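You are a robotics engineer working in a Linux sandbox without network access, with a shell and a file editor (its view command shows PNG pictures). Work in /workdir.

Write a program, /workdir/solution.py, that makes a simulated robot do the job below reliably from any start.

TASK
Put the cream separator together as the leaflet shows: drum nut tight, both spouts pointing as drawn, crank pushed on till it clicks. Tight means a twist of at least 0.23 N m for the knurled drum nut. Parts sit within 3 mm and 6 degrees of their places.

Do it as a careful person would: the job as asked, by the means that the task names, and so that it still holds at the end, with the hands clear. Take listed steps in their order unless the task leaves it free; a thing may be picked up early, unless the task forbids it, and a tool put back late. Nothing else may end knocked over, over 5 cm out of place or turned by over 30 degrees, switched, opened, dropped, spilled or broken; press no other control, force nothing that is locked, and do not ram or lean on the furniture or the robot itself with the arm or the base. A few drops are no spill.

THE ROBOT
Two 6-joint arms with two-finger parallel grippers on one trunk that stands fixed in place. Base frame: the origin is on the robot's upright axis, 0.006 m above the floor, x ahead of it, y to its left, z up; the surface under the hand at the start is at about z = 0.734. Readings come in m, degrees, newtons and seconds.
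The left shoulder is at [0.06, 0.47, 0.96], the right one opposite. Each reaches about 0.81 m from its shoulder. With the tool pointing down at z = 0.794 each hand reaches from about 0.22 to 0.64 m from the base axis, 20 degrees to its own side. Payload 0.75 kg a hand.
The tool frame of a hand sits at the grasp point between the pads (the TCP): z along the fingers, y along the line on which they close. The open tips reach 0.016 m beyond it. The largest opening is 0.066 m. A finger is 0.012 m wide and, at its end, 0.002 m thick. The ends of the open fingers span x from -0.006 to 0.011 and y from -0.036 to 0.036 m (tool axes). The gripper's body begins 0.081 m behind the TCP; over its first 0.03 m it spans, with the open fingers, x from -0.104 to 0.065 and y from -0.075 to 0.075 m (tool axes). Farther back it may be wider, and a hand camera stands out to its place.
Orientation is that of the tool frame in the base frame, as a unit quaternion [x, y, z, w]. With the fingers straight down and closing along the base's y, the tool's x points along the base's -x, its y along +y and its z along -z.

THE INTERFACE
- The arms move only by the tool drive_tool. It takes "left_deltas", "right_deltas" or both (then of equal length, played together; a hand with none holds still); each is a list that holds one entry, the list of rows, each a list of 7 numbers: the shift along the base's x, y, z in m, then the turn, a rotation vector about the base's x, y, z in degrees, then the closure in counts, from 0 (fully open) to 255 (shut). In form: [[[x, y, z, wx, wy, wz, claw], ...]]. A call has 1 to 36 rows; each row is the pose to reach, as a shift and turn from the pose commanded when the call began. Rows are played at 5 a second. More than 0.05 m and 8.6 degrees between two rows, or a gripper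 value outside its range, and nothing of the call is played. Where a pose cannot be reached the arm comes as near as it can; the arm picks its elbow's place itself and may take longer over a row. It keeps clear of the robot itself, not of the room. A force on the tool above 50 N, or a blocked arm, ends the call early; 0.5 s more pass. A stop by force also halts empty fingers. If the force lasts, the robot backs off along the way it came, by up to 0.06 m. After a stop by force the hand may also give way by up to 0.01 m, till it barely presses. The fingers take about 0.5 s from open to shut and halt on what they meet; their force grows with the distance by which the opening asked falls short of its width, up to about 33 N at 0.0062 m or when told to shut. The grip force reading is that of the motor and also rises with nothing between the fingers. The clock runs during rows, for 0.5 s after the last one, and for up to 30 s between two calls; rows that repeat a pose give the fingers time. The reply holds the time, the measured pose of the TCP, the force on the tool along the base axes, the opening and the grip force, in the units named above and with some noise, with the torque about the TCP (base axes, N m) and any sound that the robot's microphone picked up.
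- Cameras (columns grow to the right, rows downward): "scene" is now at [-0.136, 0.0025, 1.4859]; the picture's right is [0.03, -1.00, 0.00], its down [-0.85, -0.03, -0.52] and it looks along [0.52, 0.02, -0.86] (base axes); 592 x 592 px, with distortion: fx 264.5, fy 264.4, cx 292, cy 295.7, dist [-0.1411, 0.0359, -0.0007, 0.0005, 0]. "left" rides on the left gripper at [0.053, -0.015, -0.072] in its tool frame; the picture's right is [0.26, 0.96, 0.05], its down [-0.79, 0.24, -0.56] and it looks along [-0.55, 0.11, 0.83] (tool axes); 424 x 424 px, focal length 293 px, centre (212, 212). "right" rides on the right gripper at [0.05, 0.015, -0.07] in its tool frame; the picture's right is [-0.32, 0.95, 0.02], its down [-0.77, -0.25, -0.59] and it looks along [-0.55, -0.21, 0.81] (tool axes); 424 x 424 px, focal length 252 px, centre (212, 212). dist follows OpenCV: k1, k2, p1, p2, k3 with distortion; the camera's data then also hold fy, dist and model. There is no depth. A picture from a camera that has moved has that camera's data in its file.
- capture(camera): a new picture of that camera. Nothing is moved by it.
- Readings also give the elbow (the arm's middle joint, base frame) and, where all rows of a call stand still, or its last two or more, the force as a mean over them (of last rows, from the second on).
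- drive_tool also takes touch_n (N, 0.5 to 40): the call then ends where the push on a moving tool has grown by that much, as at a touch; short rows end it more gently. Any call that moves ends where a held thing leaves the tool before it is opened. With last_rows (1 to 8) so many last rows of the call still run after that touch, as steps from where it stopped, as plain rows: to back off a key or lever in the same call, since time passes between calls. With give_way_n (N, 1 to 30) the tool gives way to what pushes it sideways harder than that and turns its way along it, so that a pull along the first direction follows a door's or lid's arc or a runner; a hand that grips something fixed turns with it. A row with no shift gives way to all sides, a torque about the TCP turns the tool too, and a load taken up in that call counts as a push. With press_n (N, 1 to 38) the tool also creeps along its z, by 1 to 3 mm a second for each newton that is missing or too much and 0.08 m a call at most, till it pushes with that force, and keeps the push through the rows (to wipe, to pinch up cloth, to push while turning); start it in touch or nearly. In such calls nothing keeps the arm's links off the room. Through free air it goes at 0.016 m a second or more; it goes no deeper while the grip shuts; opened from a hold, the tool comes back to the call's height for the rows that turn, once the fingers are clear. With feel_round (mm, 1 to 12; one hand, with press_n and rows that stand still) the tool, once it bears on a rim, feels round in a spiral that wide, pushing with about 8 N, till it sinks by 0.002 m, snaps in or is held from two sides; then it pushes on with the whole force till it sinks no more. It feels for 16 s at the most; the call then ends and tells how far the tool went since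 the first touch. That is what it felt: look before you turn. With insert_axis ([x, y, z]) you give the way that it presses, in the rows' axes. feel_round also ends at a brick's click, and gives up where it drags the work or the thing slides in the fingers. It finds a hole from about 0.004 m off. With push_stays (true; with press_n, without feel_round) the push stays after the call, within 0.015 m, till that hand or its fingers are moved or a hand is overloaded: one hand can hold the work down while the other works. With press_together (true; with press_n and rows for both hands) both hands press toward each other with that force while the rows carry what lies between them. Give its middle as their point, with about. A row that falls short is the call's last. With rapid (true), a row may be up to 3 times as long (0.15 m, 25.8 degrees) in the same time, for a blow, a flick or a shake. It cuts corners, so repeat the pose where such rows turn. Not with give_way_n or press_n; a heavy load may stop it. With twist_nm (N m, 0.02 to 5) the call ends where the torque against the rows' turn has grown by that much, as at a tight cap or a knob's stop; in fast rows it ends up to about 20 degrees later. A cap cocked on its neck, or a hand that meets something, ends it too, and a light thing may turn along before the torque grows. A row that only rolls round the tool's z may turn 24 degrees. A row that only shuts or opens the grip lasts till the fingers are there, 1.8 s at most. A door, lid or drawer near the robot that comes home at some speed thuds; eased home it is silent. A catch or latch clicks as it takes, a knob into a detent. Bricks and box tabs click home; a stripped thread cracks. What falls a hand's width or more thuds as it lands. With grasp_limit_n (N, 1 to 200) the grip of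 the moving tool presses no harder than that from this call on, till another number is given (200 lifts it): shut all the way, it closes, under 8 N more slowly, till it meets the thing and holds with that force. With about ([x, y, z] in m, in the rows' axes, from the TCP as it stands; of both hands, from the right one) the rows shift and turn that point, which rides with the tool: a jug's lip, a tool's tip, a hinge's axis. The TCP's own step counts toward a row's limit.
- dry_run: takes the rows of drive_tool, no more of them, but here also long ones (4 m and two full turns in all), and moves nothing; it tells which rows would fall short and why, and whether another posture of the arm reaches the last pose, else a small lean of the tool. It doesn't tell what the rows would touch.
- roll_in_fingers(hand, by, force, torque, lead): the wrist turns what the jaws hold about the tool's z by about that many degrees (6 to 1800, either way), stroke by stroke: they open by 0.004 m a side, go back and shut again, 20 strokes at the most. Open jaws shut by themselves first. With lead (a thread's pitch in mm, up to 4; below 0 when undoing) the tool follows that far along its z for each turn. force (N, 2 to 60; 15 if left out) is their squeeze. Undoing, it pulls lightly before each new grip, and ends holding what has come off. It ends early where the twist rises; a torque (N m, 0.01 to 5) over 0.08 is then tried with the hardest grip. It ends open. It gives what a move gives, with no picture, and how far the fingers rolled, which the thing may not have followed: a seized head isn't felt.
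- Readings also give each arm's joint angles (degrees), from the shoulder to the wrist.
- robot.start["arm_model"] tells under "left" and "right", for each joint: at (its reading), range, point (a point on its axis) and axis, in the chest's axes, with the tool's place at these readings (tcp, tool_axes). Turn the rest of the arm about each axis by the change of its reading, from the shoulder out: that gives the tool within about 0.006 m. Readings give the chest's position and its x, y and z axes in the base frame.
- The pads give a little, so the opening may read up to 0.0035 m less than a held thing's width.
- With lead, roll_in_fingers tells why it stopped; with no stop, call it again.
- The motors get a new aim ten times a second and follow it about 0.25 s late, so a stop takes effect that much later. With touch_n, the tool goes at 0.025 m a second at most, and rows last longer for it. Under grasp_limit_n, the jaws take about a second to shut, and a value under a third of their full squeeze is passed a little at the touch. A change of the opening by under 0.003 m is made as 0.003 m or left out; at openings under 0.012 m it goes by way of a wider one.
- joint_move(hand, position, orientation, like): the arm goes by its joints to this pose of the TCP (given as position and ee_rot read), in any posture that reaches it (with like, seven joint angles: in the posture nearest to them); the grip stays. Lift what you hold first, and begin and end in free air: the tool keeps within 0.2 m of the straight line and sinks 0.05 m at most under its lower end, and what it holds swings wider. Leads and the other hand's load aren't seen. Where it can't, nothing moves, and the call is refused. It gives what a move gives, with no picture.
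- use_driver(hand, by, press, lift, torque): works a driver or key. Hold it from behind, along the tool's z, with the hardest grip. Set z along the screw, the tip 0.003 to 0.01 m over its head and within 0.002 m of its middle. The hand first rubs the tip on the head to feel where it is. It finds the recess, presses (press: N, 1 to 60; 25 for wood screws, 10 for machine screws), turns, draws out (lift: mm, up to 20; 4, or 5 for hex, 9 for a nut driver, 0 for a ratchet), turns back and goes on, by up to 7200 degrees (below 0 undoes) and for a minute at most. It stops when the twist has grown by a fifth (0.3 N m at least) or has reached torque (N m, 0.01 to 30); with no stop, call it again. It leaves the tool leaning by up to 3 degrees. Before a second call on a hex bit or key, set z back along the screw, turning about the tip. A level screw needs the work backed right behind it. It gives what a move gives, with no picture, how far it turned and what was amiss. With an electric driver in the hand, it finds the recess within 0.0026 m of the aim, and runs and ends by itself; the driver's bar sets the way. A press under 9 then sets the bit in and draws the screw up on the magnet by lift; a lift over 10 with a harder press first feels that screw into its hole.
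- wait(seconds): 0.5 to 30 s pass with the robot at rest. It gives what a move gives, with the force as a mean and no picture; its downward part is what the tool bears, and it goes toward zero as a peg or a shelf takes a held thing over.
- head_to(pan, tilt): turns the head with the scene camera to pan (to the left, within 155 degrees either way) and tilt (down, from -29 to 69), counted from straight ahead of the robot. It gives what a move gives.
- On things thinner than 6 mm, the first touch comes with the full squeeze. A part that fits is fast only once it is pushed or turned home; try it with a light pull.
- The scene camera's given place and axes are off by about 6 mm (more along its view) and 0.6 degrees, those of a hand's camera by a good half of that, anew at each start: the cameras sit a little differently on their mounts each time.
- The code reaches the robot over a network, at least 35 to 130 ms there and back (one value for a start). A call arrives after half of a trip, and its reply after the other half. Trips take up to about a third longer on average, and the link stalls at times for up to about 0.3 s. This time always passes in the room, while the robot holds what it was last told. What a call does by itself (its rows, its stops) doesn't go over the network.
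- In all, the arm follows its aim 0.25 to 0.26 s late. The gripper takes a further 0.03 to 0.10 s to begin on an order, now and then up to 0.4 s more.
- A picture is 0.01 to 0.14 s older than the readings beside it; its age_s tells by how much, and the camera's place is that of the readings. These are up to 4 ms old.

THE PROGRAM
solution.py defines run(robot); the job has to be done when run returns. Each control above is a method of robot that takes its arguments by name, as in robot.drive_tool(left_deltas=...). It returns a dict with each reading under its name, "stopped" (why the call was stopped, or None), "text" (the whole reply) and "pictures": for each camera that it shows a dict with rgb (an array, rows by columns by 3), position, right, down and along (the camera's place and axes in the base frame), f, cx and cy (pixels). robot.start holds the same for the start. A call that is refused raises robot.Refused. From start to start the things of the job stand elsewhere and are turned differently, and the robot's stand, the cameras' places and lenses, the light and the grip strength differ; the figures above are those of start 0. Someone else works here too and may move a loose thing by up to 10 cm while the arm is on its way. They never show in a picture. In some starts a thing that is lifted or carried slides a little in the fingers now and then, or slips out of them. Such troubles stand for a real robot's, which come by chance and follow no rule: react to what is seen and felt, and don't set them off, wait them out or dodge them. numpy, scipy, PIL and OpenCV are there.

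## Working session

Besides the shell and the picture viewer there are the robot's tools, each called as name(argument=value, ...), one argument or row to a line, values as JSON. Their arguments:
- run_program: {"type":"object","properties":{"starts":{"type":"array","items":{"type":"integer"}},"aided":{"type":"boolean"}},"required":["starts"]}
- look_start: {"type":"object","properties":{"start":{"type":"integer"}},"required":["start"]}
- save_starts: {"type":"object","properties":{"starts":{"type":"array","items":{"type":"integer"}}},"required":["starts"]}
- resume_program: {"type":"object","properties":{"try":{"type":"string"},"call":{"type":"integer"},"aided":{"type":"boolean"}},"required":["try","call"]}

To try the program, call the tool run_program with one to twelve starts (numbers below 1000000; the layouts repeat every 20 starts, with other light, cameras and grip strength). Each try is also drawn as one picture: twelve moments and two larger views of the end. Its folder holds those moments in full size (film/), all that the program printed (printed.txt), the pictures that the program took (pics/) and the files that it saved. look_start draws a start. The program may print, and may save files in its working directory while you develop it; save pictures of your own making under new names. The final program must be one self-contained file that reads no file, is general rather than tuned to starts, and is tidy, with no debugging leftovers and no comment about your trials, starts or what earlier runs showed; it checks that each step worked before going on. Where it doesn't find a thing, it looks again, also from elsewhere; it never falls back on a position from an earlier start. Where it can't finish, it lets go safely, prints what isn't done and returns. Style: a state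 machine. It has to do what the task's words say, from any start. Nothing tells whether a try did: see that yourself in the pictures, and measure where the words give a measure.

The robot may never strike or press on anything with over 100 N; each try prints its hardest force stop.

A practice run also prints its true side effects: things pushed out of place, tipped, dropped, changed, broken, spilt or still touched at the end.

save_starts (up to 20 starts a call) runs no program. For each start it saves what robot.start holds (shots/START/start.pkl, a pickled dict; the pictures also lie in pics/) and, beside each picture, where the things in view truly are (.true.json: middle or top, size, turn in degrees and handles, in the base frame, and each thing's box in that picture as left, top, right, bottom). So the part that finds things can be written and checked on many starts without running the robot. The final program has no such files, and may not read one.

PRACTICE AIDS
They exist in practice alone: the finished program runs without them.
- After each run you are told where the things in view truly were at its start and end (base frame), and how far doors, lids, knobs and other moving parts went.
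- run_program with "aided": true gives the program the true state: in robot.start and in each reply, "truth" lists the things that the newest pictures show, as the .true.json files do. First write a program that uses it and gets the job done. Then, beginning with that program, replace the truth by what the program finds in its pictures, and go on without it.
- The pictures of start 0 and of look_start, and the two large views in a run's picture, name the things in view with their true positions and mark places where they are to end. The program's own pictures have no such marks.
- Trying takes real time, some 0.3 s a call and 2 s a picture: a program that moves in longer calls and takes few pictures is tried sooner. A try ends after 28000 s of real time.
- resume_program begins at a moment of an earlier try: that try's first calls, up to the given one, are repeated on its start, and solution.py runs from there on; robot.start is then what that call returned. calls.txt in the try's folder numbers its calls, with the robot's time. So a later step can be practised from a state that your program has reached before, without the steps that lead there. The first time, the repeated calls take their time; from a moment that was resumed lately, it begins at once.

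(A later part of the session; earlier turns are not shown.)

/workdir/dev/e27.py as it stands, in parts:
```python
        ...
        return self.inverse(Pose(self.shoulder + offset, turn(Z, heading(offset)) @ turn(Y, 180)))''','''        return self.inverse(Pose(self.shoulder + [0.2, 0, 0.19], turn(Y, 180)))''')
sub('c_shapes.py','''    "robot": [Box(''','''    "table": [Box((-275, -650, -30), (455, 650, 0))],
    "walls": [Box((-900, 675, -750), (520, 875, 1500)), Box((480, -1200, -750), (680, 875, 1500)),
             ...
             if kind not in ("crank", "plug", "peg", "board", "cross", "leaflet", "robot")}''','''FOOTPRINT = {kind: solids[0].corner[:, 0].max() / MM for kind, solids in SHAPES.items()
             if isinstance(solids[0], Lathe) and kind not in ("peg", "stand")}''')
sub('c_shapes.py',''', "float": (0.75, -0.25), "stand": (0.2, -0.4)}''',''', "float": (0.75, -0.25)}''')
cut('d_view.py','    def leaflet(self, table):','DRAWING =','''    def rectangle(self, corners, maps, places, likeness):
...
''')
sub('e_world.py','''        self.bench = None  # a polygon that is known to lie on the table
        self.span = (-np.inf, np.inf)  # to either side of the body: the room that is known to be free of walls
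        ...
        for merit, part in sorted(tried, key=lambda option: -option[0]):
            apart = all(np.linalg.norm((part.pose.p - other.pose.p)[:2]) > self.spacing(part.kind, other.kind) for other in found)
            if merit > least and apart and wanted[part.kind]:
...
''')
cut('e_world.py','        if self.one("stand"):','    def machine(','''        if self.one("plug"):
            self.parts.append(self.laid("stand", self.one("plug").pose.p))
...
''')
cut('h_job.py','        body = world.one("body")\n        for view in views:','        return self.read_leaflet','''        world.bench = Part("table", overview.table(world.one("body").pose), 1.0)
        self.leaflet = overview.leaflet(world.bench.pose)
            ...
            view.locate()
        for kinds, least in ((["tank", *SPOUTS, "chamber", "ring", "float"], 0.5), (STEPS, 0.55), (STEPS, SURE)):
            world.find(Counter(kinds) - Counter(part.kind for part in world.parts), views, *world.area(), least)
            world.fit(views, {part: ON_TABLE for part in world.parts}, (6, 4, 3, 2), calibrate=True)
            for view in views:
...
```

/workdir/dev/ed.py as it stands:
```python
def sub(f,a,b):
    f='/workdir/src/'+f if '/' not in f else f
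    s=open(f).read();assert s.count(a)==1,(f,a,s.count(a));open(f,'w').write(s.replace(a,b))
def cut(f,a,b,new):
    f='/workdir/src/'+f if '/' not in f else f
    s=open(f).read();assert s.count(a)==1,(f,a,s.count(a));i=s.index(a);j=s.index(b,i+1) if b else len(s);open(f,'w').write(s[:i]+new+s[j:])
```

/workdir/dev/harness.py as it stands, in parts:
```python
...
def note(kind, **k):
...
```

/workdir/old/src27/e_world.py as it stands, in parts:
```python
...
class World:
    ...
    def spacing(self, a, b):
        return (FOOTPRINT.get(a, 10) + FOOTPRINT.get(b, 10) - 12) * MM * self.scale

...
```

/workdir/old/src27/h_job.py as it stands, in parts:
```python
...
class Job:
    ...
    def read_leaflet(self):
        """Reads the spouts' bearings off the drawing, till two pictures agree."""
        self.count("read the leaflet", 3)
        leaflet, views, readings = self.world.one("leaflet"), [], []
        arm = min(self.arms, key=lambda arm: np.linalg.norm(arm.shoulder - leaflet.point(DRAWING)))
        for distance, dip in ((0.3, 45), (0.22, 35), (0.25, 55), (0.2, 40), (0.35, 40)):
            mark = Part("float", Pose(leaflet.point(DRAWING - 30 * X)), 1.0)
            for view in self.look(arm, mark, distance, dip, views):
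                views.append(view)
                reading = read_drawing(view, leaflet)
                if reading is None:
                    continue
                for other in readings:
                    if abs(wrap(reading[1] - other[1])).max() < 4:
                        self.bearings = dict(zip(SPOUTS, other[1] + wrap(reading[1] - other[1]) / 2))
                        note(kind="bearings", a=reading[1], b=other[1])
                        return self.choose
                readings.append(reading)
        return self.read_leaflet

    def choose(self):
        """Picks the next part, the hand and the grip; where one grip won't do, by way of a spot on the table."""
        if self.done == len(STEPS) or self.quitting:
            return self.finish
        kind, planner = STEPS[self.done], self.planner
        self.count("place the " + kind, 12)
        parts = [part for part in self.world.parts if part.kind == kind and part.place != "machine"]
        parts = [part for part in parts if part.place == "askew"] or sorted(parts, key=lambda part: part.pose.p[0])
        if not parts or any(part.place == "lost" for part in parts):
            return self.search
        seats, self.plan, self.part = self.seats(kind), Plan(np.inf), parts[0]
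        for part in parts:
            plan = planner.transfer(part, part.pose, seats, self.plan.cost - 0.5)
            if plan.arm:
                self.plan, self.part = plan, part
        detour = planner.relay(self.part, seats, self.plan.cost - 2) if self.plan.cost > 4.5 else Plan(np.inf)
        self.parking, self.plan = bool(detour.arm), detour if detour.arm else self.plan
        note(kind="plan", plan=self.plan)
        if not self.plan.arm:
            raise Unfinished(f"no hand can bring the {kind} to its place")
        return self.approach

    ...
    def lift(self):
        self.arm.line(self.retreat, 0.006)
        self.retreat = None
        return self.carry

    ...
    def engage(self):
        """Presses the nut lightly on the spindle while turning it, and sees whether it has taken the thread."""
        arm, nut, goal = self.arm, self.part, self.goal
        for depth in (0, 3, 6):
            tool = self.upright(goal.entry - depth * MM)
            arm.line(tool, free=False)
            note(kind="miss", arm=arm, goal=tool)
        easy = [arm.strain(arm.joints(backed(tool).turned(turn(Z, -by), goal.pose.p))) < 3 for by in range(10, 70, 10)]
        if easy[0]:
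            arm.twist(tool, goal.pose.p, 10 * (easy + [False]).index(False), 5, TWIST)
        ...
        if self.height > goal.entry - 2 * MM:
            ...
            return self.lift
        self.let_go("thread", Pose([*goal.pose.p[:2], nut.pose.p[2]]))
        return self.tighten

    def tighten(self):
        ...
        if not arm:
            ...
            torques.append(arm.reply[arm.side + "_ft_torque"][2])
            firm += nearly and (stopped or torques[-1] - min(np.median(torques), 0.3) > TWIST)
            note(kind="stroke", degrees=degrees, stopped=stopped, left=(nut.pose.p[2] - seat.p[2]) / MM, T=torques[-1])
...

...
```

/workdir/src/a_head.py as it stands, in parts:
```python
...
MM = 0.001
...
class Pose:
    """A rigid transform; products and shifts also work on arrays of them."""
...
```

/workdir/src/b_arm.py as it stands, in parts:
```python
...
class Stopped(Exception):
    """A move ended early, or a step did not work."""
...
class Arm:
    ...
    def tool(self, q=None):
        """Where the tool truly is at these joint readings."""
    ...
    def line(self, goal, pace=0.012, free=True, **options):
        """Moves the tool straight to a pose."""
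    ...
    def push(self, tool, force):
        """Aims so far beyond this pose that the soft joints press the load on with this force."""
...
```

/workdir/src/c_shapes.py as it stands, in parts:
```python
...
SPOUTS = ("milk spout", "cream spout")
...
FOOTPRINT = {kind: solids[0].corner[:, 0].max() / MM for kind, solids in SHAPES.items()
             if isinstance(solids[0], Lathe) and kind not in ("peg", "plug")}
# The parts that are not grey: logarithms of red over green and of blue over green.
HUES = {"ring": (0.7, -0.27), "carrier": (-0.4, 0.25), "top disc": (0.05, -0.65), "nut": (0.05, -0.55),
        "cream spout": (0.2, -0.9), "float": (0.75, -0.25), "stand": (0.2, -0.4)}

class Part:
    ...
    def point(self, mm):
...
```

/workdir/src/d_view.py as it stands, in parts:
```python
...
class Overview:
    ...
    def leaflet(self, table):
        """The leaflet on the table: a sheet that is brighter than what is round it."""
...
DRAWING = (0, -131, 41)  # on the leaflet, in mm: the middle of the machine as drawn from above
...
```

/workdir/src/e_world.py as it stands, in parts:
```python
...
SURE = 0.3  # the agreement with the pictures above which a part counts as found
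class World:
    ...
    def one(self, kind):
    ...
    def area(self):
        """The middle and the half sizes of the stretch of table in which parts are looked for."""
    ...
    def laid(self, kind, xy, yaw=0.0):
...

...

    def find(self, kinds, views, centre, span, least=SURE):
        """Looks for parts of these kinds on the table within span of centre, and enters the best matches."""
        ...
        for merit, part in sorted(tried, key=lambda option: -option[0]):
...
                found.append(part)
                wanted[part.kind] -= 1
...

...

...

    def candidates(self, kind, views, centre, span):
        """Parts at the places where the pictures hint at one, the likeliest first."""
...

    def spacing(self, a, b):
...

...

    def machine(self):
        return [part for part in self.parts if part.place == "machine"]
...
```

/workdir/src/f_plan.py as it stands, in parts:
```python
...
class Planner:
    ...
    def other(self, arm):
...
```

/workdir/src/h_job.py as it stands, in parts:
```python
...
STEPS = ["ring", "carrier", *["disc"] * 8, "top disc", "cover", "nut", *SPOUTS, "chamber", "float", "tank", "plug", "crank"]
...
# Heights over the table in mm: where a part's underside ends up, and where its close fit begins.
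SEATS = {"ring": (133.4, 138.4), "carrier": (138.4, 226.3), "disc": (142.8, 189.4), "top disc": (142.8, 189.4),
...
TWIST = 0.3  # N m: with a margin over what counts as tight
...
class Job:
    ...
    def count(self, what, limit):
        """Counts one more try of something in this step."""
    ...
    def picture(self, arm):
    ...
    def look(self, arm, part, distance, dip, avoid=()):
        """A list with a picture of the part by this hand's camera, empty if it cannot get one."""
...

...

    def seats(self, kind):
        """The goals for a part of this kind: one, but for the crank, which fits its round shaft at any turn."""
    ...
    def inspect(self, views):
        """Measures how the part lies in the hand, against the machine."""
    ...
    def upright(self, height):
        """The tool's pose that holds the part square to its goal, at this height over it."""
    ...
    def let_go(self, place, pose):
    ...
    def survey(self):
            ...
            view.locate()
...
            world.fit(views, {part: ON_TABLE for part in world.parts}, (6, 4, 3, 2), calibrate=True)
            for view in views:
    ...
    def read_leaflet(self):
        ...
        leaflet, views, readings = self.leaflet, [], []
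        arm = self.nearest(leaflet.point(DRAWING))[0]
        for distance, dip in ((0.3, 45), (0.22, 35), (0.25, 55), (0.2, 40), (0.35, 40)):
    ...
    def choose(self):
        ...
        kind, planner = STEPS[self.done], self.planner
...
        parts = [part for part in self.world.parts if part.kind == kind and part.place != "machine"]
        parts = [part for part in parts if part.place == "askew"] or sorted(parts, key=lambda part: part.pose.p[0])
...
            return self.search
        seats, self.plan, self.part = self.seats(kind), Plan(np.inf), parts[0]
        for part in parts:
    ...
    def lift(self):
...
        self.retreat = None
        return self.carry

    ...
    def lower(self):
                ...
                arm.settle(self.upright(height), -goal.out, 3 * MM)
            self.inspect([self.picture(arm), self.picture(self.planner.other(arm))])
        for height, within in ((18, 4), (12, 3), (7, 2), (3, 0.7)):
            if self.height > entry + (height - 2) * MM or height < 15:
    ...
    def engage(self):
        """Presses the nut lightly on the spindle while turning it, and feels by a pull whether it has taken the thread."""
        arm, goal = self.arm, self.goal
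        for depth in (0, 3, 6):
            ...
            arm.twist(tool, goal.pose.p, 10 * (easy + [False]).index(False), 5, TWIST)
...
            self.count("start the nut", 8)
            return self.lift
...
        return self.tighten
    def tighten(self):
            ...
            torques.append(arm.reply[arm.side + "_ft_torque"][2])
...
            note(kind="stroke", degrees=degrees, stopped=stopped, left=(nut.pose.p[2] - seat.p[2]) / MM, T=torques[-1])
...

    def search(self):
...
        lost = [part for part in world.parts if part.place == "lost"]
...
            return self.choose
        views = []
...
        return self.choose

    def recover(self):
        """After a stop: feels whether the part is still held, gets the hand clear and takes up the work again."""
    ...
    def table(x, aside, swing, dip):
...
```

```bash
cd /workdir/dev && grep -n "def search" -A18 ../src/h_job.py | head -5; ls e28.py 2>/dev/null; cat > e28.py <<'E'
from ed import *
sub('c_shapes.py',''', "float": (0.75, -0.25)}''',''', "float": (0.75, -0.25), "stand": (0.2, -0.4)}''')
sub('c_shapes.py','kind not in ("peg", "stand")}','kind not in ("peg", "plug")}')
cut('e_world.py','        if self.one("plug"):','    def machine(','\n')
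sub('e_world.py','''        return (FOOTPRINT.get(a, 10) + FOOTPRINT.get(b, 10) - 12) * MM * self.scale''',
'''        """How near two things of these kinds can stand to each other."""
        return -1 if {a, b} == {"plug", "stand"} else (FOOTPRINT.get(a, 10) + FOOTPRINT.get(b, 10) - 12) * MM * self.scale''')
sub('e_world.py','''    def find(self, kinds,''','''    def missing(self, kinds):
        return Counter(kinds) - Counter(part.kind for part in self.parts if part.place != "lost")

    def find(self, kinds,''')
sub('h_job.py','''        for kinds, least in ((["tank", *SPOUTS, "chamber", "ring", "float"], 0.5), (STEPS, 0.55), (STEPS, SURE)):
            world.find(Counter(kinds) - Counter(part.kind for part in world.parts), views, *world.area(), least)
''','''        for kinds, least in ROUNDS:
            world.find(world.missing(kinds), views, *world.area(), least)
''')
sub('h_job.py','''# Heights over the table in mm: where''','''# The parts that are easy to see are looked for first, and clear matches go before faint ones.
ROUNDS = (["tank", *SPOUTS, "chamber", "ring", "float"], 0.5), ([*STEPS, "stand"], 0.55), ([*STEPS, "stand"], SURE)
# Heights over the table in mm: where''')
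cut('h_job.py','''        self.inspect([self.picture(arm), self.picture(self.planner.other(arm))])
        if self.height > goal.entry - 2 * MM:''','            self.count("start the nut"','''        height = self.height
        arm.push(self.upright(height + 2 * MM), Z * 5)
        note(kind="pull", at=height / MM, rose=(self.height - height) / MM)
        if self.height > height + 2 * MM:
''')
sub('h_job.py','''        self.let_go("thread", Pose([*goal.pose.p[:2], nut.pose.p[2]]))''','''        arm.line(self.upright(height), free=False)
        self.let_go("thread", Pose(goal.pose.p + Z * height))''')
sub('h_job.py','''and sees whether it has taken the thread."""
        arm, nut, goal = self.arm, self.part, self.goal''','''and feels by a pull whether it has taken the thread."""
        arm, goal = self.arm, self.goal''')
sub('h_job.py','''            firm += nearly and (stopped or torques[-1] - min(np.median(torques), 0.3) > TWIST)''','''            firm = firm + 1 if stopped or torques[-1] - min(np.median(torques), 0.3) > TWIST else 0''')
cut('h_job.py','    def search(self):','    def recover(self):','''    def search(self):
        """Looks for what is missing: round where it was last seen, and by turns all over the table."""
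        world, attempt = self.world, self.count("find the " + STEPS[self.done], 6)
        lost = [part for part in world.parts if part.place == "lost"]
        if lost and attempt % 2:
            mark, views = world.laid("tank", lost[0].pose.p), []
            near, far = self.nearest(mark.pose.p)
            for arm in (near, far, near):
                views += self.look(arm, mark, 0.34, 45 + 5 * attempt, views)
            world.parts.remove(lost[0])
            if not world.find([lost[0].kind], views, mark.pose.p[:2], (0.14, 0.14), 0.42):
                world.parts.append(lost[0])
            return self.choose
        views = []
        for y, x in product(np.linspace(-0.5, 0.5, 5), (-0.16, 0.02, 0.2)):
            mark = world.laid("tank", world.bench.pose([x, y, 0]))
            views += self.look(self.nearest(mark.pose.p)[0], mark, 0.34, 45 + 5 * attempt)
        world.renew(views, ROUNDS)
        return self.choose

''')
sub('h_job.py','''    def seats(self, kind):''','''    def nearest(self, point):
        return sorted(self.arms, key=lambda arm: np.linalg.norm(arm.shoulder - point))

    def seats(self, kind):''')
sub('h_job.py','min(self.arms, key=lambda arm: np.linalg.norm(arm.shoulder - leaflet.point(DRAWING)))','self.nearest(leaflet.point(DRAWING))[0]')
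sub('h_job.py','''        if not parts or any(part.place == "lost" for part in parts):
            return self.search
''','''        if self.world.missing(STEPS)[kind] or self.world.missing(STEPS) and not self.done and attempt == 1:
            return self.search
''')
sub('h_job.py','''        self.count("place the " + kind, 12)''','''        attempt = self.count("place the " + kind, 12)''')
sub('e_world.py','''    def candidates(self, kind,''','''    def renew(self, views, rounds):
        """Finds all the loose parts anew. One that doesn't show is kept, unless another is found in its place."""
        old = [part for part in self.parts if part.place in ("table", "lost") and part.kind in rounds[-1][0]]
        self.parts = [part for part in self.parts if part not in old]
        new = [part for kinds, least in rounds for part in self.find(self.missing(kinds), views, *self.area(), max(least, 0.38))]
        self.parts += [part for part in old if self.missing(rounds[-1][0])[part.kind] and self.apart(part, new)]

    def apart(self, part, others):
        return all(np.linalg.norm((part.pose.p - other.pose.p)[:2]) > self.spacing(part.kind, other.kind) for other in others)

    def candidates(self, kind,''')
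cut('e_world.py','            apart = all(np.linalg.norm((part','                found.append(part)','''            if merit > least and wanted[part.kind] and self.apart(part, found):
''')
sub('h_job.py','''        self.arm.line(self.retreat, 0.006)
        self.retreat = None
''','''        self.arm.line(self.retreat, 0.006, False)
        if np.linalg.norm(self.arm.tool().p - self.retreat.p) > 0.018:
            raise Stopped(f"the {self.part.kind} doesn't come free")
        self.retreat = None
''')
E
python e28.py && cd ..
./mk.py -u 'max([v for k,v in job.tries.items() if "tighten" not in k],default=0)>4' && cd dev && python t21.py 027:4 027:3 | cut -c1-600
```

```text
383:    def search(self):
384-        """Looks for the next part: first round where it was last seen, then all over the table."""
385-        kind, world = STEPS[self.done], self.world
386-        attempt = self.count("find the " + kind, 6)
387-        lost = [part for part in world.parts if part.place == "lost"]
027:4 34s tank 77 |milk spout 81 27 22 |cream spout 87 2 1 |chamber 55 49 40 |ring 84 44 40 |float 91 33 32 |carrier 78 1 0 |disc 80 72 67 66 64 51 46 42 40 18 |top disc 61 41 32 |cover 82 5 4 |nut 83 27 26 |plug 14 13 12 |crank 70 6 -2 |stand 60 46 43 |disc 50 45 40 6 |plug 13 13 12 |
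   table [-5.  20.5 -0.7] 2.7 leaflet [226. 404.  -0.] 1.00 0.95
   off [('float', 3), ('ring', 6), ('tank', 9999), ('chamber', 9), ('nut', 9999), ('cover', 5), ('carrier', 5), ('disc', 5), ('disc', 5), ('disc', 5), ('top disc', 8), ('disc', 4), ('disc', 3), ('disc', 4)] Counter({'plug': 1})
027:3 33s tank 82 19 |milk spout 82 36 0 |cream spout 87 9 3 |chamber 73 49 0 |ring 66 17 14 |float 75 13 11 |carrier 79 2 1 |disc 71 63 62 61 39 39 38 36 13 |top disc 79 37 37 |cover 84 8 4 |nut 76 30 26 |plug 44 9 8 |crank 75 23 22 |stand 70 45 33 |disc 39 39 37 36 |plug 49 9 5 |
   table [  8.6 -19.6  -3.7] -0.9 leaflet [274. 452.  -0.] 1.03 1.01
   off [('tank', 9999), ('chamber', 3), ('nut', 9999), ('plug', 9999)] Counter()
```

run_program(
  starts=[100,107,110,111,112,113,114,115,116,117,118,119],
  aided=false,
)

```text
start 100: the program ran to its end; ended at 1915 s after 1042 calls; force stops 0; side effects: none; picture: runs/028_start100/film.png
truly, at the start (base frame, m): rubber sealing ring middle [0.438, -0.088, 0.748], turned -91.0 degrees; disc carrier middle [0.36, 0.129, 0.77], turned 91.0 degrees; cone disc middle [0.387, 0.512, 0.77], turned -84.0 degrees; cone disc middle [0.369, 0.421, 0.77], turned 137.0 degrees; cone disc middle [0.352, 0.329, 0.77], turned 3.0 degrees; cone disc middle [0.335, 0.237, 0.77], turned 117.0 degrees; cone disc middle [0.478, 0.495, 0.77], turned -18.0 degrees; cone disc middle [0.461, 0.403, 0.77], turned 150.0 degrees; cone disc middle [0.444, 0.312, 0.77], turned 107.0 degrees; cone disc middle [0.426, 0.22, 0.77], turned -35.0 degrees; brass top disc middle [0.638, 0.542, 0.75], turned 89.0 degrees; drum cover middle [0.323, -0.02, 0.776], turned 165.0 degrees; white milk spout middle [0.612, -0.185, 0.772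], turned -84.0 degrees; yellow cream spout middle [0.689, 0.121, 0.764], turned -102.0 degrees; float chamber middle [0.656, 0.329, 0.757], turned 38.0 degrees; red float middle [0.605, -0.039, 0.748], turned -45.0 degrees
truly, at the end (base frame, m): white milk spout middle [0.517, 0.092, 0.898], turned 173.0 degrees; yellow cream spout middle [0.466, 0.054, 0.958], turned -97.0 degrees; float chamber middle [0.512, 0.047, 1.004], turned 47.0 degrees; milk tank middle [0.512, 0.047, 1.068], turned -34.0 degrees; white tap plug middle [0.511, 0.047, 1.086], turned -27.0 degrees; crank handle middle [0.457, -0.07, 0.826], turned 174.0 degrees; drying board middle [0.407, 0.366, 0.759], turned -101.0 degrees
engage: out of reach
lift: the nut doesn't come free
The separator is put together.
wall 2470 cpu 219 calls 1042

start 107: the program ran to its end; ended at 839 s after 527 calls; force stops 0; side effects: sep nut is still touched; picture: runs/028_start107/film.png
truly, at the start (base frame, m): rubber sealing ring middle [0.427, -0.02, 0.749], turned 77.0 degrees; disc carrier middle [0.348, -0.065, 0.766], turned -156.0 degrees; cone disc middle [0.248, 0.447, 0.766], turned -160.0 degrees; cone disc middle [0.258, 0.364, 0.766], turned 60.0 degrees; cone disc middle [0.267, 0.281, 0.766], turned -170.0 degrees; cone disc middle [0.276, 0.198, 0.766], turned 107.0 degrees; cone disc middle [0.331, 0.456, 0.766], turned 45.0 degrees; cone disc middle [0.341, 0.373, 0.766], turned -44.0 degrees; cone disc middle [0.35, 0.29, 0.766], turned -136.0 degrees; cone disc middle [0.359, 0.207, 0.766], turned -63.0 degrees; brass top disc middle [0.45, 0.686, 0.749], turned -83.0 degrees; drum cover middle [0.362, 0.112, 0.772], turned -77.0 degrees; white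 milk spout middle [0.514, 0.32, 0.768], turned 111.0 degrees; yellow cream spout middle [0.649, -0.037, 0.761], turned 18.0 degrees; float chamber middle [0.562, 0.489, 0.754], turned -178.0 degrees; milk tank middle [0.651, -0.322, 0.778], turned -22.0 degrees
truly, at the end (base frame, m): rubber sealing ring middle [0.47, 0.139, 0.863], turned 79.0 degrees; drum cover middle [0.469, 0.138, 0.902], turned -66.0 degrees; white milk spout middle [0.514, 0.32, 0.768], turned 111.0 degrees; yellow cream spout middle [0.649, -0.037, 0.761], turned 18.0 degrees; float chamber middle [0.562, 0.489, 0.754], turned -178.0 degrees; red float middle [0.56, 0.141, 0.746], turned 130.0 degrees; milk tank middle [0.651, -0.322, 0.778], turned -22.0 degrees; white tap plug middle [0.32, 0.062, 0.792], turned -155.0 degrees; knurled drum nut middle [0.459, 0.126, 0.973], turned -14.0 degrees; crank handle middle [0.345, -0.192, 0.746], turned 167.0 degrees; ring rest middle [0.424, -0.019, 0.741], turned -100.0 degrees; plug holder middle [0.323, 0.042, 0.752], turned -90.0 degrees; drying board middle [0.303, 0.327, 0.757], turned -83.0 degrees
lift: stopped in row 6 (right hand): the held thing left the tool; the commanded pose is now the measured one
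engage: out of reach
lift: the nut doesn't come free
lower: out of reach
lift: out of reach
wall 1170 cpu 69 calls 527

start 110: the program ran to its end; ended at 888 s after 506 calls; force stops 0; side effects: sep nut is still touched; picture: runs/028_start110/film.png
truly, at the start (base frame, m): rubber sealing ring middle [0.46, -0.051, 0.745], turned 102.0 degrees; disc carrier middle [0.31, 0.144, 0.765], turned -151.0 degrees; cone disc middle [0.226, 0.518, 0.765], turned -14.0 degrees; cone disc middle [0.23, 0.428, 0.765], turned -170.0 degrees; cone disc middle [0.235, 0.338, 0.765], turned 103.0 degrees; cone disc middle [0.239, 0.247, 0.765], turned -127.0 degrees; cone disc middle [0.316, 0.523, 0.765], turned -179.0 degrees; cone disc middle [0.321, 0.432, 0.765], turned 30.0 degrees; cone disc middle [0.325, 0.342, 0.765], turned -21.0 degrees; cone disc middle [0.329, 0.252, 0.765], turned -113.0 degrees; brass top disc middle [0.26, 0.618, 0.746], turned -59.0 degrees; drum cover middle [0.462, -0.396, 0.77], turned -27.0 degrees; white milk spout middle [0.507, 0.328, 0.766], turned 89.0 degrees; yellow cream spout middle [0.581, 0.096, 0.759], turned -146.0 degrees; float chamber middle [0.478, 0.553, 0.752], turned -72.0 degrees; red float middle [0.256, 0.081, 0.743], turned 115.0 degrees
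truly, at the end (base frame, m): rubber sealing ring middle [0.443, 0.116, 0.869], turned 68.0 degrees; drum cover middle [0.444, 0.115, 0.911], turned -67.0 degrees; white milk spout middle [0.507, 0.328, 0.766], turned 89.0 degrees; yellow cream spout middle [0.581, 0.096, 0.759], turned -146.0 degrees; float chamber middle [0.478, 0.553, 0.752], turned -72.0 degrees; red float middle [0.256, 0.081, 0.743], turned 115.0 degrees; milk tank middle [0.672, -0.336, 0.778], turned -9.0 degrees; white tap plug middle [0.324, -0.028, 0.792], turned 179.0 degrees; knurled drum nut middle [0.444, 0.116, 0.969], turned -12.0 degrees; crank handle middle [0.332, -0.213, 0.743], turned -174.0 degrees; ring rest middle [0.46, -0.051, 0.737], turned -78.0 degrees; plug holder middle [0.324, -0.028, 0.749], turned -56.0 degrees; drying board middle [0.277, 0.385, 0.755], turned -87.0 degrees
engage: out of reach
lift: the nut doesn't come free
lift: the nut doesn't come free
lift: the nut doesn't come free
lift: the nut doesn't come free
wall 1276 cpu 82 calls 506

start 111: the program ran to its end; ended at 1655 s after 871 calls; force stops 0; side effects: none; picture: runs/028_start111/film.png
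truly, at the start (base frame, m): rubber sealing ring middle [0.458, -0.129, 0.76], turned 72.0 degrees; disc carrier middle [0.315, -0.08, 0.779], turned -137.0 degrees; cone disc middle [0.29, 0.544, 0.779], turned 151.0 degrees; cone disc middle [0.293, 0.457, 0.779], turned 18.0 degrees; cone disc middle [0.296, 0.37, 0.779], turned -35.0 degrees; cone disc middle [0.299, 0.283, 0.779], turned -19.0 degrees; cone disc middle [0.377, 0.547, 0.779], turned -163.0 degrees; cone disc middle [0.38, 0.46, 0.779], turned 70.0 degrees; cone disc middle [0.383, 0.373, 0.779], turned 12.0 degrees; cone disc middle [0.386, 0.286, 0.779], turned 20.0 degrees; brass top disc middle [0.488, 0.667, 0.76], turned 132.0 degrees; drum cover middle [0.376, 0.142, 0.784], turned 94.0 degrees; white milk spout middle [0.571, 0.281, 0.78], turned 95.0 degrees; yellow cream spout middle [0.608, -0.038, 0.774], turned 75.0 degrees; float chamber middle [0.577, 0.466, 0.767], turned -27.0 degrees; red float middle [0.343, -0.001, 0.758], turned 120.0 degrees
truly, at the end (base frame, m): white milk spout middle [0.504, 0.175, 0.898], turned -178.0 degrees; yellow cream spout middle [0.463, 0.129, 0.955], turned -86.0 degrees; float chamber middle [0.505, 0.132, 0.997], turned -30.0 degrees; milk tank middle [0.505, 0.133, 1.058], turned -88.0 degrees; crank handle middle [0.368, -0.262, 0.758], turned -155.0 degrees; drying board middle [0.338, 0.415, 0.769], turned -88.0 degrees
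grasp: the fingers have missed the top disc
lift: stopped in row 7 (right hand): the held thing left the tool; the commanded pose is now the measured one
Giving up: no hand can bring the plug to its place.
Not done: 1 x plug, 1 x crank
wall 2153 cpu 207 calls 871

start 112: the program did not end by itself; ended at 110 s after 58 calls; force stops 0; side effects: none; picture: runs/028_start112/film.png
truly, at the start (base frame, m): rubber sealing ring middle [0.432, -0.217, 0.749], turned 114.0 degrees; disc carrier middle [0.328, -0.212, 0.769], turned -13.0 degrees; cone disc middle [0.303, 0.423, 0.769], turned -59.0 degrees; cone disc middle [0.308, 0.335, 0.769], turned 127.0 degrees; cone disc middle [0.312, 0.248, 0.769], turned -55.0 degrees; cone disc middle [0.317, 0.16, 0.769], turned -76.0 degrees; cone disc middle [0.39, 0.427, 0.769], turned -150.0 degrees; cone disc middle [0.395, 0.34, 0.769], turned 53.0 degrees; cone disc middle [0.4, 0.252, 0.769], turned 11.0 degrees; cone disc middle [0.404, 0.165, 0.769], turned -100.0 degrees; brass top disc middle [0.369, 0.059, 0.75], turned 121.0 degrees; drum cover middle [0.604, 0.108, 0.774], turned -152.0 degrees; white milk spout middle [0.648, -0.106, 0.77], turned -158.0 degrees; yellow cream spout middle [0.59, 0.223, 0.763], turned 60.0 degrees; float chamber middle [0.585, 0.39, 0.757], turned -111.0 degrees; red float middle [0.564, 0.537, 0.748], turned -72.0 degrees
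truly, at the end (base frame, m): rubber sealing ring middle [0.432, -0.217, 0.749], turned 114.0 degrees; disc carrier middle [0.328, -0.212, 0.769], turned -13.0 degrees; cone disc middle [0.303, 0.423, 0.769], turned -59.0 degrees; cone disc middle [0.308, 0.335, 0.769], turned 127.0 degrees; cone disc middle [0.312, 0.248, 0.769], turned -55.0 degrees; cone disc middle [0.317, 0.16, 0.769], turned -76.0 degrees; cone disc middle [0.39, 0.427, 0.769], turned -150.0 degrees; cone disc middle [0.395, 0.34, 0.769], turned 53.0 degrees; cone disc middle [0.4, 0.252, 0.769], turned 11.0 degrees; cone disc middle [0.404, 0.165, 0.769], turned -100.0 degrees; brass top disc middle [0.369, 0.059, 0.75], turned 121.0 degrees; drum cover middle [0.604, 0.108, 0.774], turned -152.0 degrees; white milk spout middle [0.648, -0.106, 0.77], turned -158.0 degrees; yellow cream spout middle [0.59, 0.223, 0.763], turned 60.0 degrees; float chamber middle [0.585, 0.39, 0.757], turned -111.0 degrees; red float middle [0.564, 0.537, 0.748], turned -72.0 degrees

start 113: the program ran to its end; ended at 755 s after 404 calls; force stops 0; side effects: none; picture: runs/028_start113/film.png
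truly, at the start (base frame, m): rubber sealing ring middle [0.36, -0.204, 0.76], turned -48.0 degrees; disc carrier middle [0.361, 0.188, 0.78], turned 70.0 degrees; cone disc middle [0.337, 0.612, 0.78], turned 26.0 degrees; cone disc middle [0.321, 0.52, 0.78], turned -125.0 degrees; cone disc middle [0.306, 0.429, 0.78], turned 145.0 degrees; cone disc middle [0.29, 0.337, 0.78], turned 109.0 degrees; cone disc middle [0.429, 0.596, 0.78], turned 154.0 degrees; cone disc middle [0.413, 0.505, 0.78], turned -36.0 degrees; cone disc middle [0.397, 0.413, 0.78], turned 17.0 degrees; cone disc middle [0.382, 0.322, 0.78], turned 60.0 degrees; brass top disc middle [0.655, 0.078, 0.761], turned 96.0 degrees; drum cover middle [0.295, -0.123, 0.786], turned -76.0 degrees; white milk spout middle [0.554, -0.068, 0.782], turned 9.0 degrees; yellow cream spout middle [0.613, 0.32, 0.775], turned -9.0 degrees; float chamber middle [0.564, 0.498, 0.767], turned -102.0 degrees; red float middle [0.621, 0.664, 0.758], turned 169.0 degrees
truly, at the end (base frame, m): rubber sealing ring middle [0.492, 0.14, 0.887], turned -66.0 degrees; disc carrier middle [0.492, 0.14, 0.926], turned 33.0 degrees; cone disc middle [0.492, 0.139, 0.919], turned 30.0 degrees; cone disc middle [0.492, 0.139, 0.914], turned -63.0 degrees; cone disc middle [0.492, 0.14, 0.91], turned -136.0 degrees; cone disc middle [0.492, 0.14, 0.905], turned -161.0 degrees; cone disc middle [0.492, 0.14, 0.938], turned 154.0 degrees; cone disc middle [0.492, 0.14, 0.933], turned 6.0 degrees; cone disc middle [0.492, 0.139, 0.928], turned 78.0 degrees; cone disc middle [0.492, 0.139, 0.924], turned 76.0 degrees; brass top disc middle [0.655, 0.078, 0.761], turned 96.0 degrees; drum cover middle [0.295, -0.123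, 0.786], turned -76.0 degrees; white milk spout middle [0.554, -0.068, 0.782], turned 9.0 degrees; yellow cream spout middle [0.613, 0.32, 0.775], turned -9.0 degrees; float chamber middle [0.564, 0.498, 0.767], turned -102.0 degrees; red float middle [0.621, 0.664, 0.758], turned 169.0 degrees
Giving up: no hand can bring the top disc to its place.
Not done: 1 x top disc, 1 x cover, 1 x nut, 1 x milk spout, 1 x cream spout, 1 x chamber, 1 x float, 1 x tank, 1 x plug, 1 x crank
wall 1132 cpu 105 calls 404

start 114: the program did not end by itself; ended at 108 s after 58 calls; force stops 0; side effects: none; picture: runs/028_start114/film.png
truly, at the start (base frame, m): rubber sealing ring middle [0.324, -0.24, 0.75], turned 71.0 degrees; disc carrier middle [0.33, 0.164, 0.769], turned -115.0 degrees; cone disc middle [0.298, 0.664, 0.768], turned -64.0 degrees; cone disc middle [0.298, 0.578, 0.768], turned -60.0 degrees; cone disc middle [0.299, 0.493, 0.768], turned 24.0 degrees; cone disc middle [0.299, 0.407, 0.768], turned 27.0 degrees; cone disc middle [0.384, 0.664, 0.768], turned 149.0 degrees; cone disc middle [0.384, 0.579, 0.768], turned -62.0 degrees; cone disc middle [0.384, 0.493, 0.768], turned 90.0 degrees; cone disc middle [0.385, 0.408, 0.768], turned -84.0 degrees; brass top disc middle [0.652, 0.226, 0.751], turned -177.0 degrees; drum cover middle [0.372, 0.078, 0.774], turned -94.0 degrees; white milk spout middle [0.607, -0.083, 0.77], turned 53.0 degrees; yellow cream spout middle [0.694, 0.129, 0.763], turned 116.0 degrees; float chamber middle [0.576, 0.456, 0.757], turned -101.0 degrees; red float middle [0.496, 0.57, 0.748], turned -35.0 degrees
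truly, at the end (base frame, m): rubber sealing ring middle [0.324, -0.24, 0.75], turned 71.0 degrees; disc carrier middle [0.33, 0.164, 0.769], turned -115.0 degrees; cone disc middle [0.298, 0.664, 0.768], turned -64.0 degrees; cone disc middle [0.298, 0.578, 0.768], turned -60.0 degrees; cone disc middle [0.299, 0.493, 0.768], turned 24.0 degrees; cone disc middle [0.299, 0.407, 0.768], turned 27.0 degrees; cone disc middle [0.384, 0.664, 0.768], turned 149.0 degrees; cone disc middle [0.384, 0.579, 0.768], turned -62.0 degrees; cone disc middle [0.384, 0.493, 0.768], turned 90.0 degrees; cone disc middle [0.385, 0.408, 0.768], turned -84.0 degrees; drum cover middle [0.372, 0.078, 0.774], turned -94.0 degrees; white milk spout middle [0.607, -0.083, 0.77], turned 53.0 degrees; yellow cream spout middle [0.694, 0.129, 0.763], turned 116.0 degrees; float chamber middle [0.576, 0.456, 0.757], turned -101.0 degrees; red float middle [0.496, 0.57, 0.748], turned -35.0 degrees; milk tank middle [0.549, -0.262, 0.781], turned 10.0 degrees

start 115: the program ran to its end; ended at 1744 s after 878 calls; force stops 0; side effects: none; picture: runs/028_start115/film.png
truly, at the start (base frame, m): rubber sealing ring middle [0.387, -0.33, 0.761], turned 110.0 degrees; disc carrier middle [0.277, -0.195, 0.779], turned -161.0 degrees; cone disc middle [0.357, 0.466, 0.779], turned 176.0 degrees; cone disc middle [0.361, 0.383, 0.779], turned 51.0 degrees; cone disc middle [0.364, 0.3, 0.779], turned 163.0 degrees; cone disc middle [0.367, 0.217, 0.779], turned -176.0 degrees; cone disc middle [0.441, 0.47, 0.779], turned 91.0 degrees; cone disc middle [0.444, 0.386, 0.779], turned -137.0 degrees; cone disc middle [0.447, 0.303, 0.779], turned 160.0 degrees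; cone disc middle [0.45, 0.22, 0.779], turned -104.0 degrees; brass top disc middle [0.403, 0.11, 0.761], turned 97.0 degrees; drum cover middle [0.6, 0.012, 0.784], turned -100.0 degrees; white milk spout middle [0.675, -0.165, 0.781], turned -140.0 degrees; yellow cream spout middle [0.587, 0.204, 0.774], turned -144.0 degrees; float chamber middle [0.606, 0.518, 0.767], turned 77.0 degrees; red float middle [0.548, 0.421, 0.759], turned -122.0 degrees
truly, at the end (base frame, m): white milk spout middle [0.496, 0.098, 0.893], turned 177.0 degrees; yellow cream spout middle [0.452, 0.061, 0.947], turned -94.0 degrees; float chamber middle [0.493, 0.059, 0.988], turned -11.0 degrees; milk tank middle [0.493, 0.059, 1.046], turned -162.0 degrees; crank handle middle [0.433, -0.172, 0.759], turned 150.0 degrees; ring rest middle [0.388, -0.326, 0.753], turned -83.0 degrees; plug holder middle [0.405, -0.03, 0.765], turned -106.0 degrees; drying board middle [0.404, 0.343, 0.77], turned -88.0 degrees
wall 2232 cpu 165 calls 878

start 116: the program ran to its end; ended at 770 s after 429 calls; force stops 0; side effects: none; picture: runs/028_start116/film.png
truly, at the start (base frame, m): rubber sealing ring middle [0.428, -0.128, 0.757], turned 49.0 degrees; disc carrier middle [0.315, -0.086, 0.777], turned 3.0 degrees; cone disc middle [0.299, 0.506, 0.776], turned 57.0 degrees; cone disc middle [0.301, 0.418, 0.776], turned 85.0 degrees; cone disc middle [0.304, 0.33, 0.776], turned 15.0 degrees; cone disc middle [0.306, 0.241, 0.776], turned 23.0 degrees; cone disc middle [0.387, 0.508, 0.776], turned -81.0 degrees; cone disc middle [0.39, 0.42, 0.776], turned -54.0 degrees; cone disc middle [0.392, 0.332, 0.776], turned 143.0 degrees; cone disc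 middle [0.394, 0.244, 0.776], turned 60.0 degrees; brass top disc middle [0.389, 0.09, 0.758], turned -163.0 degrees; drum cover middle [0.659, 0.042, 0.782], turned -78.0 degrees; white milk spout middle [0.634, -0.128, 0.778], turned -58.0 degrees; yellow cream spout middle [0.699, 0.171, 0.771], turned -131.0 degrees; float chamber middle [0.572, 0.558, 0.764], turned -27.0 degrees; red float middle [0.447, 0.6, 0.756], turned -12.0 degrees
truly, at the end (base frame, m): rubber sealing ring middle [0.519, 0.092, 0.878], turned 13.0 degrees; disc carrier middle [0.52, 0.091, 0.915], turned 6.0 degrees; cone disc middle [0.52, 0.09, 0.895], turned -90.0 degrees; cone disc middle [0.521, 0.09, 0.899], turned -62.0 degrees; cone disc middle [0.52, 0.091, 0.904], turned -71.0 degrees; cone disc middle [0.52, 0.09, 0.908], turned -34.0 degrees; cone disc middle [0.52, 0.09, 0.912], turned 163.0 degrees; cone disc middle [0.52, 0.09, 0.917], turned -156.0 degrees; cone disc middle [0.52, 0.091, 0.921], turned 57.0 degrees; cone disc middle [0.52, 0.091, 0.926], turned -6.0 degrees; brass top disc middle [0.52, 0.091, 0.936], turned 169.0 degrees; drum cover middle [0.659, 0.042, 0.782], turned -78.0 degrees; white milk spout middle [0.634, -0.128, 0.778], turned -58.0 degrees; yellow cream spout middle [0.699, 0.171, 0.771], turned -131.0 degrees; float chamber middle [0.572, 0.558, 0.764], turned -27.0 degrees; red float middle [0.447, 0.6, 0.756], turned -12.0 degrees
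Giving up: no hand can bring the cover to its place.
Not done: 1 x cover, 1 x nut, 1 x milk spout, 1 x cream spout, 1 x chamber, 1 x float, 1 x tank, 1 x plug, 1 x crank
wall 1158 cpu 106 calls 429

start 117: the program ran to its end; ended at 1891 s after 1053 calls; force stops 0; side effects: none; picture: runs/028_start117/film.png
truly, at the start (base frame, m): rubber sealing ring middle [0.47, -0.257, 0.749], turned 48.0 degrees; disc carrier middle [0.353, 0.026, 0.769], turned -73.0 degrees; cone disc middle [0.416, 0.411, 0.768], turned -162.0 degrees; cone disc middle [0.401, 0.324, 0.768], turned 44.0 degrees; cone disc middle [0.386, 0.238, 0.768], turned 129.0 degrees; cone disc middle [0.37, 0.151, 0.768], turned -35.0 degrees; cone disc middle [0.503, 0.396, 0.768], turned 81.0 degrees; cone disc middle [0.488, 0.309, 0.768], turned -112.0 degrees; cone disc middle [0.473, 0.222, 0.768], turned -39.0 degrees; cone disc middle [0.457, 0.135, 0.768], turned -47.0 degrees; brass top disc middle [0.703, 0.473, 0.75], turned -57.0 degrees; drum cover middle [0.342, -0.158, 0.774], turned -118.0 degrees; white milk spout middle [0.691, -0.265, 0.77], turned 89.0 degrees; yellow cream spout middle [0.662, 0.114, 0.763], turned -113.0 degrees; float chamber middle [0.699, 0.311, 0.756], turned 101.0 degrees; red float middle [0.373, -0.077, 0.747], turned -61.0 degrees
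truly, at the end (base frame, m): white milk spout middle [0.601, -0.062, 0.889], turned 89.0 degrees; yellow cream spout middle [0.515, -0.056, 0.947], turned -98.0 degrees; float chamber middle [0.557, -0.063, 0.99], turned 113.0 degrees; milk tank middle [0.556, -0.062, 1.051], turned 105.0 degrees; white tap plug middle [0.555, -0.062, 1.068], turned 42.0 degrees; crank handle middle [0.507, -0.172, 0.821], turned 173.0 degrees
tighten: stopped in row 17 (right hand): the held thing left the tool; the commanded pose is now the measured one
tighten: the fingers have missed the nut
tighten: stopped in row 22 (right hand): the held thing left the tool; the commanded pose is now the measured one
The separator is put together.
wall 2487 cpu 114 calls 1053

start 118: the program ran to its end; ended at 1596 s after 897 calls; force stops 0; side effects: none; picture: runs/028_start118/film.png
truly, at the start (base frame, m): rubber sealing ring middle [0.442, -0.123, 0.746], turned -76.0 degrees; disc carrier middle [0.282, 0.15, 0.764], turned -94.0 degrees; cone disc middle [0.357, 0.528, 0.763], turned -54.0 degrees; cone disc middle [0.355, 0.447, 0.763], turned 63.0 degrees; cone disc middle [0.354, 0.365, 0.763], turned 120.0 degrees; cone disc middle [0.352, 0.284, 0.763], turned 87.0 degrees; cone disc middle [0.438, 0.527, 0.763], turned 151.0 degrees; cone disc middle [0.437, 0.445, 0.763], turned 50.0 degrees; cone disc middle [0.435, 0.364, 0.763], turned 122.0 degrees; cone disc middle [0.434, 0.282, 0.763], turned 119.0 degrees; brass top disc middle [0.41, 0.672, 0.746], turned 132.0 degrees; drum cover middle [0.383, -0.012, 0.769], turned 96.0 degrees; white milk spout middle [0.611, -0.119, 0.765], turned 73.0 degrees; yellow cream spout middle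 [0.639, 0.059, 0.759], turned -63.0 degrees; float chamber middle [0.571, 0.404, 0.752], turned -135.0 degrees; red float middle [0.363, 0.12, 0.744], turned -110.0 degrees
truly, at the end (base frame, m): white milk spout middle [0.485, 0.125, 0.875], turned 179.0 degrees; yellow cream spout middle [0.444, 0.085, 0.928], turned -91.0 degrees; float chamber middle [0.484, 0.085, 0.968], turned -139.0 degrees; milk tank middle [0.483, 0.085, 1.025], turned 80.0 degrees; white tap plug middle [0.482, 0.087, 1.04], turned -8.0 degrees; crank handle middle [0.454, -0.021, 0.799], turned 180.0 degrees; drying board middle [0.395, 0.406, 0.754], turned -91.0 degrees
The separator is put together.
wall 2161 cpu 118 calls 897

start 119: the program ran to its end; ended at 1556 s after 872 calls; force stops 0; side effects: none; picture: runs/028_start119/film.png
truly, at the start (base frame, m): rubber sealing ring middle [0.458, 0.534, 0.763], turned -133.0 degrees; disc carrier middle [0.435, -0.052, 0.783], turned 110.0 degrees; cone disc middle [0.373, 0.423, 0.783], turned 7.0 degrees; cone disc middle [0.37, 0.335, 0.783], turned 135.0 degrees; cone disc middle [0.367, 0.247, 0.783], turned -123.0 degrees; cone disc middle [0.364, 0.158, 0.783], turned -13.0 degrees; cone disc middle [0.461, 0.42, 0.783], turned 156.0 degrees; cone disc middle [0.458, 0.332, 0.783], turned 91.0 degrees; cone disc middle [0.455, 0.243, 0.783], turned -167.0 degrees; cone disc middle [0.452, 0.155, 0.783], turned 109.0 degrees; brass top disc middle [0.341, 0.047, 0.764], turned 59.0 degrees; drum cover middle [0.326, -0.235, 0.789], turned -109.0 degrees; white milk spout middle [0.659, 0.203, 0.785], turned 89.0 degrees; yellow cream spout middle [0.734, -0.168, 0.778], turned 92.0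 degrees; float chamber middle [0.618, 0.354, 0.771], turned -87.0 degrees; red float middle [0.368, -0.392, 0.762], turned 86.0 degrees
truly, at the end (base frame, m): white milk spout middle [0.55, 0.037, 0.904], turned 176.0 degrees; yellow cream spout middle [0.505, -0.003, 0.961], turned -94.0 degrees; float chamber middle [0.547, -0.005, 1.004], turned -70.0 degrees; red float middle [0.368, -0.392, 0.762], turned 86.0 degrees; milk tank middle [0.543, -0.505, 0.796], turned 17.0 degrees; white tap plug middle [0.344, -0.094, 0.81], turned 112.0 degrees; crank handle middle [0.458, -0.273, 0.762], turned 105.0 degrees; ring rest middle [0.457, 0.532, 0.755], turned -109.0 degrees
tighten: the fingers have missed the nut
Giving up: no hand can bring the float to its place.
Not done: 1 x float, 1 x tank, 1 x plug, 1 x crank
wall 2038 cpu 134 calls 872
```

```bash
cd /workdir; cat runs/028_start112/printed.txt | tail -5; tail -3 runs/028_start112/out.txt runs/028_start114/out.txt; tail -2 runs/028_start112/calls.txt | cut -c1-200; free -m; cat /sys/fs/cgroup/memory.max /sys/fs/cgroup/memory.events 2>/dev/null; grep -H bearings runs/028_*/out.txt | sed 's/array//g' | cut -c10-120; ./o.sh 028:117 58 70
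```

```text
57 103.8 s capture
58 110.1 s drive_tool
               total        used        free      shared  buff/cache   available
Mem:            3984         320        3701          13         173        3664
Swap:              0           0           0
start100/out.txt:   [62] bearings {'a': ([ 89. , 179.4]), 'b': ([ 90.1, 179.3])}
start107/out.txt:   [62] bearings {'a': ([ 89.8, 180. ]), 'b': ([  89.5, -179.9])}
start110/out.txt:   [64] bearings {'a': ([ 88.3, 179.2]), 'b': ([ 89.2, 178.8])}
start111/out.txt:   [62] bearings {'a': ([ 88.9, 179.3]), 'b': ([ 89.4, 179.1])}
start113/out.txt:   [62] bearings {'a': ([ 88.7, 178.9]), 'b': ([ 88.8, 179.7])}
start115/out.txt:   [64] bearings {'a': ([ 90.1, 179.9]), 'b': ([ 88.4, 178.6])}
start116/out.txt:   [64] bearings {'a': ([ 89.3, 179. ]), 'b': ([ 89.4, 179.1])}
start117/out.txt:   [64] bearings {'a': ([  6.3, 179.3]), 'b': ([  7. , 179.6])}
start118/out.txt:   [64] bearings {'a': ([ 89.1, 179.2]), 'b': ([ 89.7, 179.9])}
start119/out.txt:   [64] bearings {'a': ([ 89.1, 179.1]), 'b': ([  89.3, -179.9])}
58 READ_LEAFLET [60] drawing {'merit': np.float32(0.82), 'radius': 45, 'stubs': [[359.38, 0.83], [268.94, 0.56], [96.4, 0.29]]}
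[62] drawing {'merit': np.float32(0.85), 'radius': 45, 'stubs': [[0.33, 0.91], [269.12, 0.64], [179.09, 0.26]]}
[64] drawing {'merit': np.float32(0.80), 'radius': 45, 'stubs': [[-0.23, 0.87], [269.06, 0.47], [96.12, 0.26]]}
[64] bearings {'a': array([6.3, 179.3]), 'b': array([7. , 179.6])}
[64] CHOOSE 0 ring plan 1.61 right lean 35 q [13. -41. 92. 45. 51. -130.] [43. -39. 59. -0. 32. -0.]
64 APPROACH track ring [66] merit 85 85 85 moved [-0.6 0.5 0.4] [0. 0. -0.] on body
66 GRASP tail: option used in invalid context -- 3
```

```bash
cd /workdir && grep -h ' drawing ' runs/028_*/out.txt runs/027_*/out.txt | sed 's/np.float32//; s/\(\.[0-9][0-9]\)[0-9]*/\1/g' | awk '{print $4,$6,$8,$9,$10,$11,$12,$13}' | grep -v '\[17[89]\.\|\[180\.' ; ./tv.py 3 424 028:117 p60 p62 p64
```

```text
(0.81), 45, [[1.08, 0.89], [270.34, 0.38], [181.16, 0.28]]}
(0.85), 46, [[-0.29, 0.94], [269.98, 0.42], [95.8, 0.29]]}
(0.80), 44, [[-0.45, 0.78], [269.88, 0.44], [95.75, 0.19]]}
(0.81), 44, [[2.0, 0.85], [271.07, 0.48], [181.42, 0.25]]}
(0.82), 45, [[2.04, 0.93], [271.0, 0.51], [181.3, 0.19]]}
(0.82), 45, [[359.38, 0.83], [268.94, 0.56], [96.4, 0.29]]}
(0.80), 45, [[-0.23, 0.87], [269.06, 0.47], [96.12, 0.26]]}
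(0.84), 50, [[359.04, 0.94], [268.44, 0.53], [95.75, 0.36]]}
(0.83), 42, [[-0.39, 0.78], [269.1, 0.58], [95.31, 0.2]]}
(0.82), 47, [[358.26, 0.9], [267.55, 0.42], [176.9, 0.26]]}
(0.80), 46, [[356.74, 0.99], [267.76, 0.38], [176.8, 0.21]]}
```

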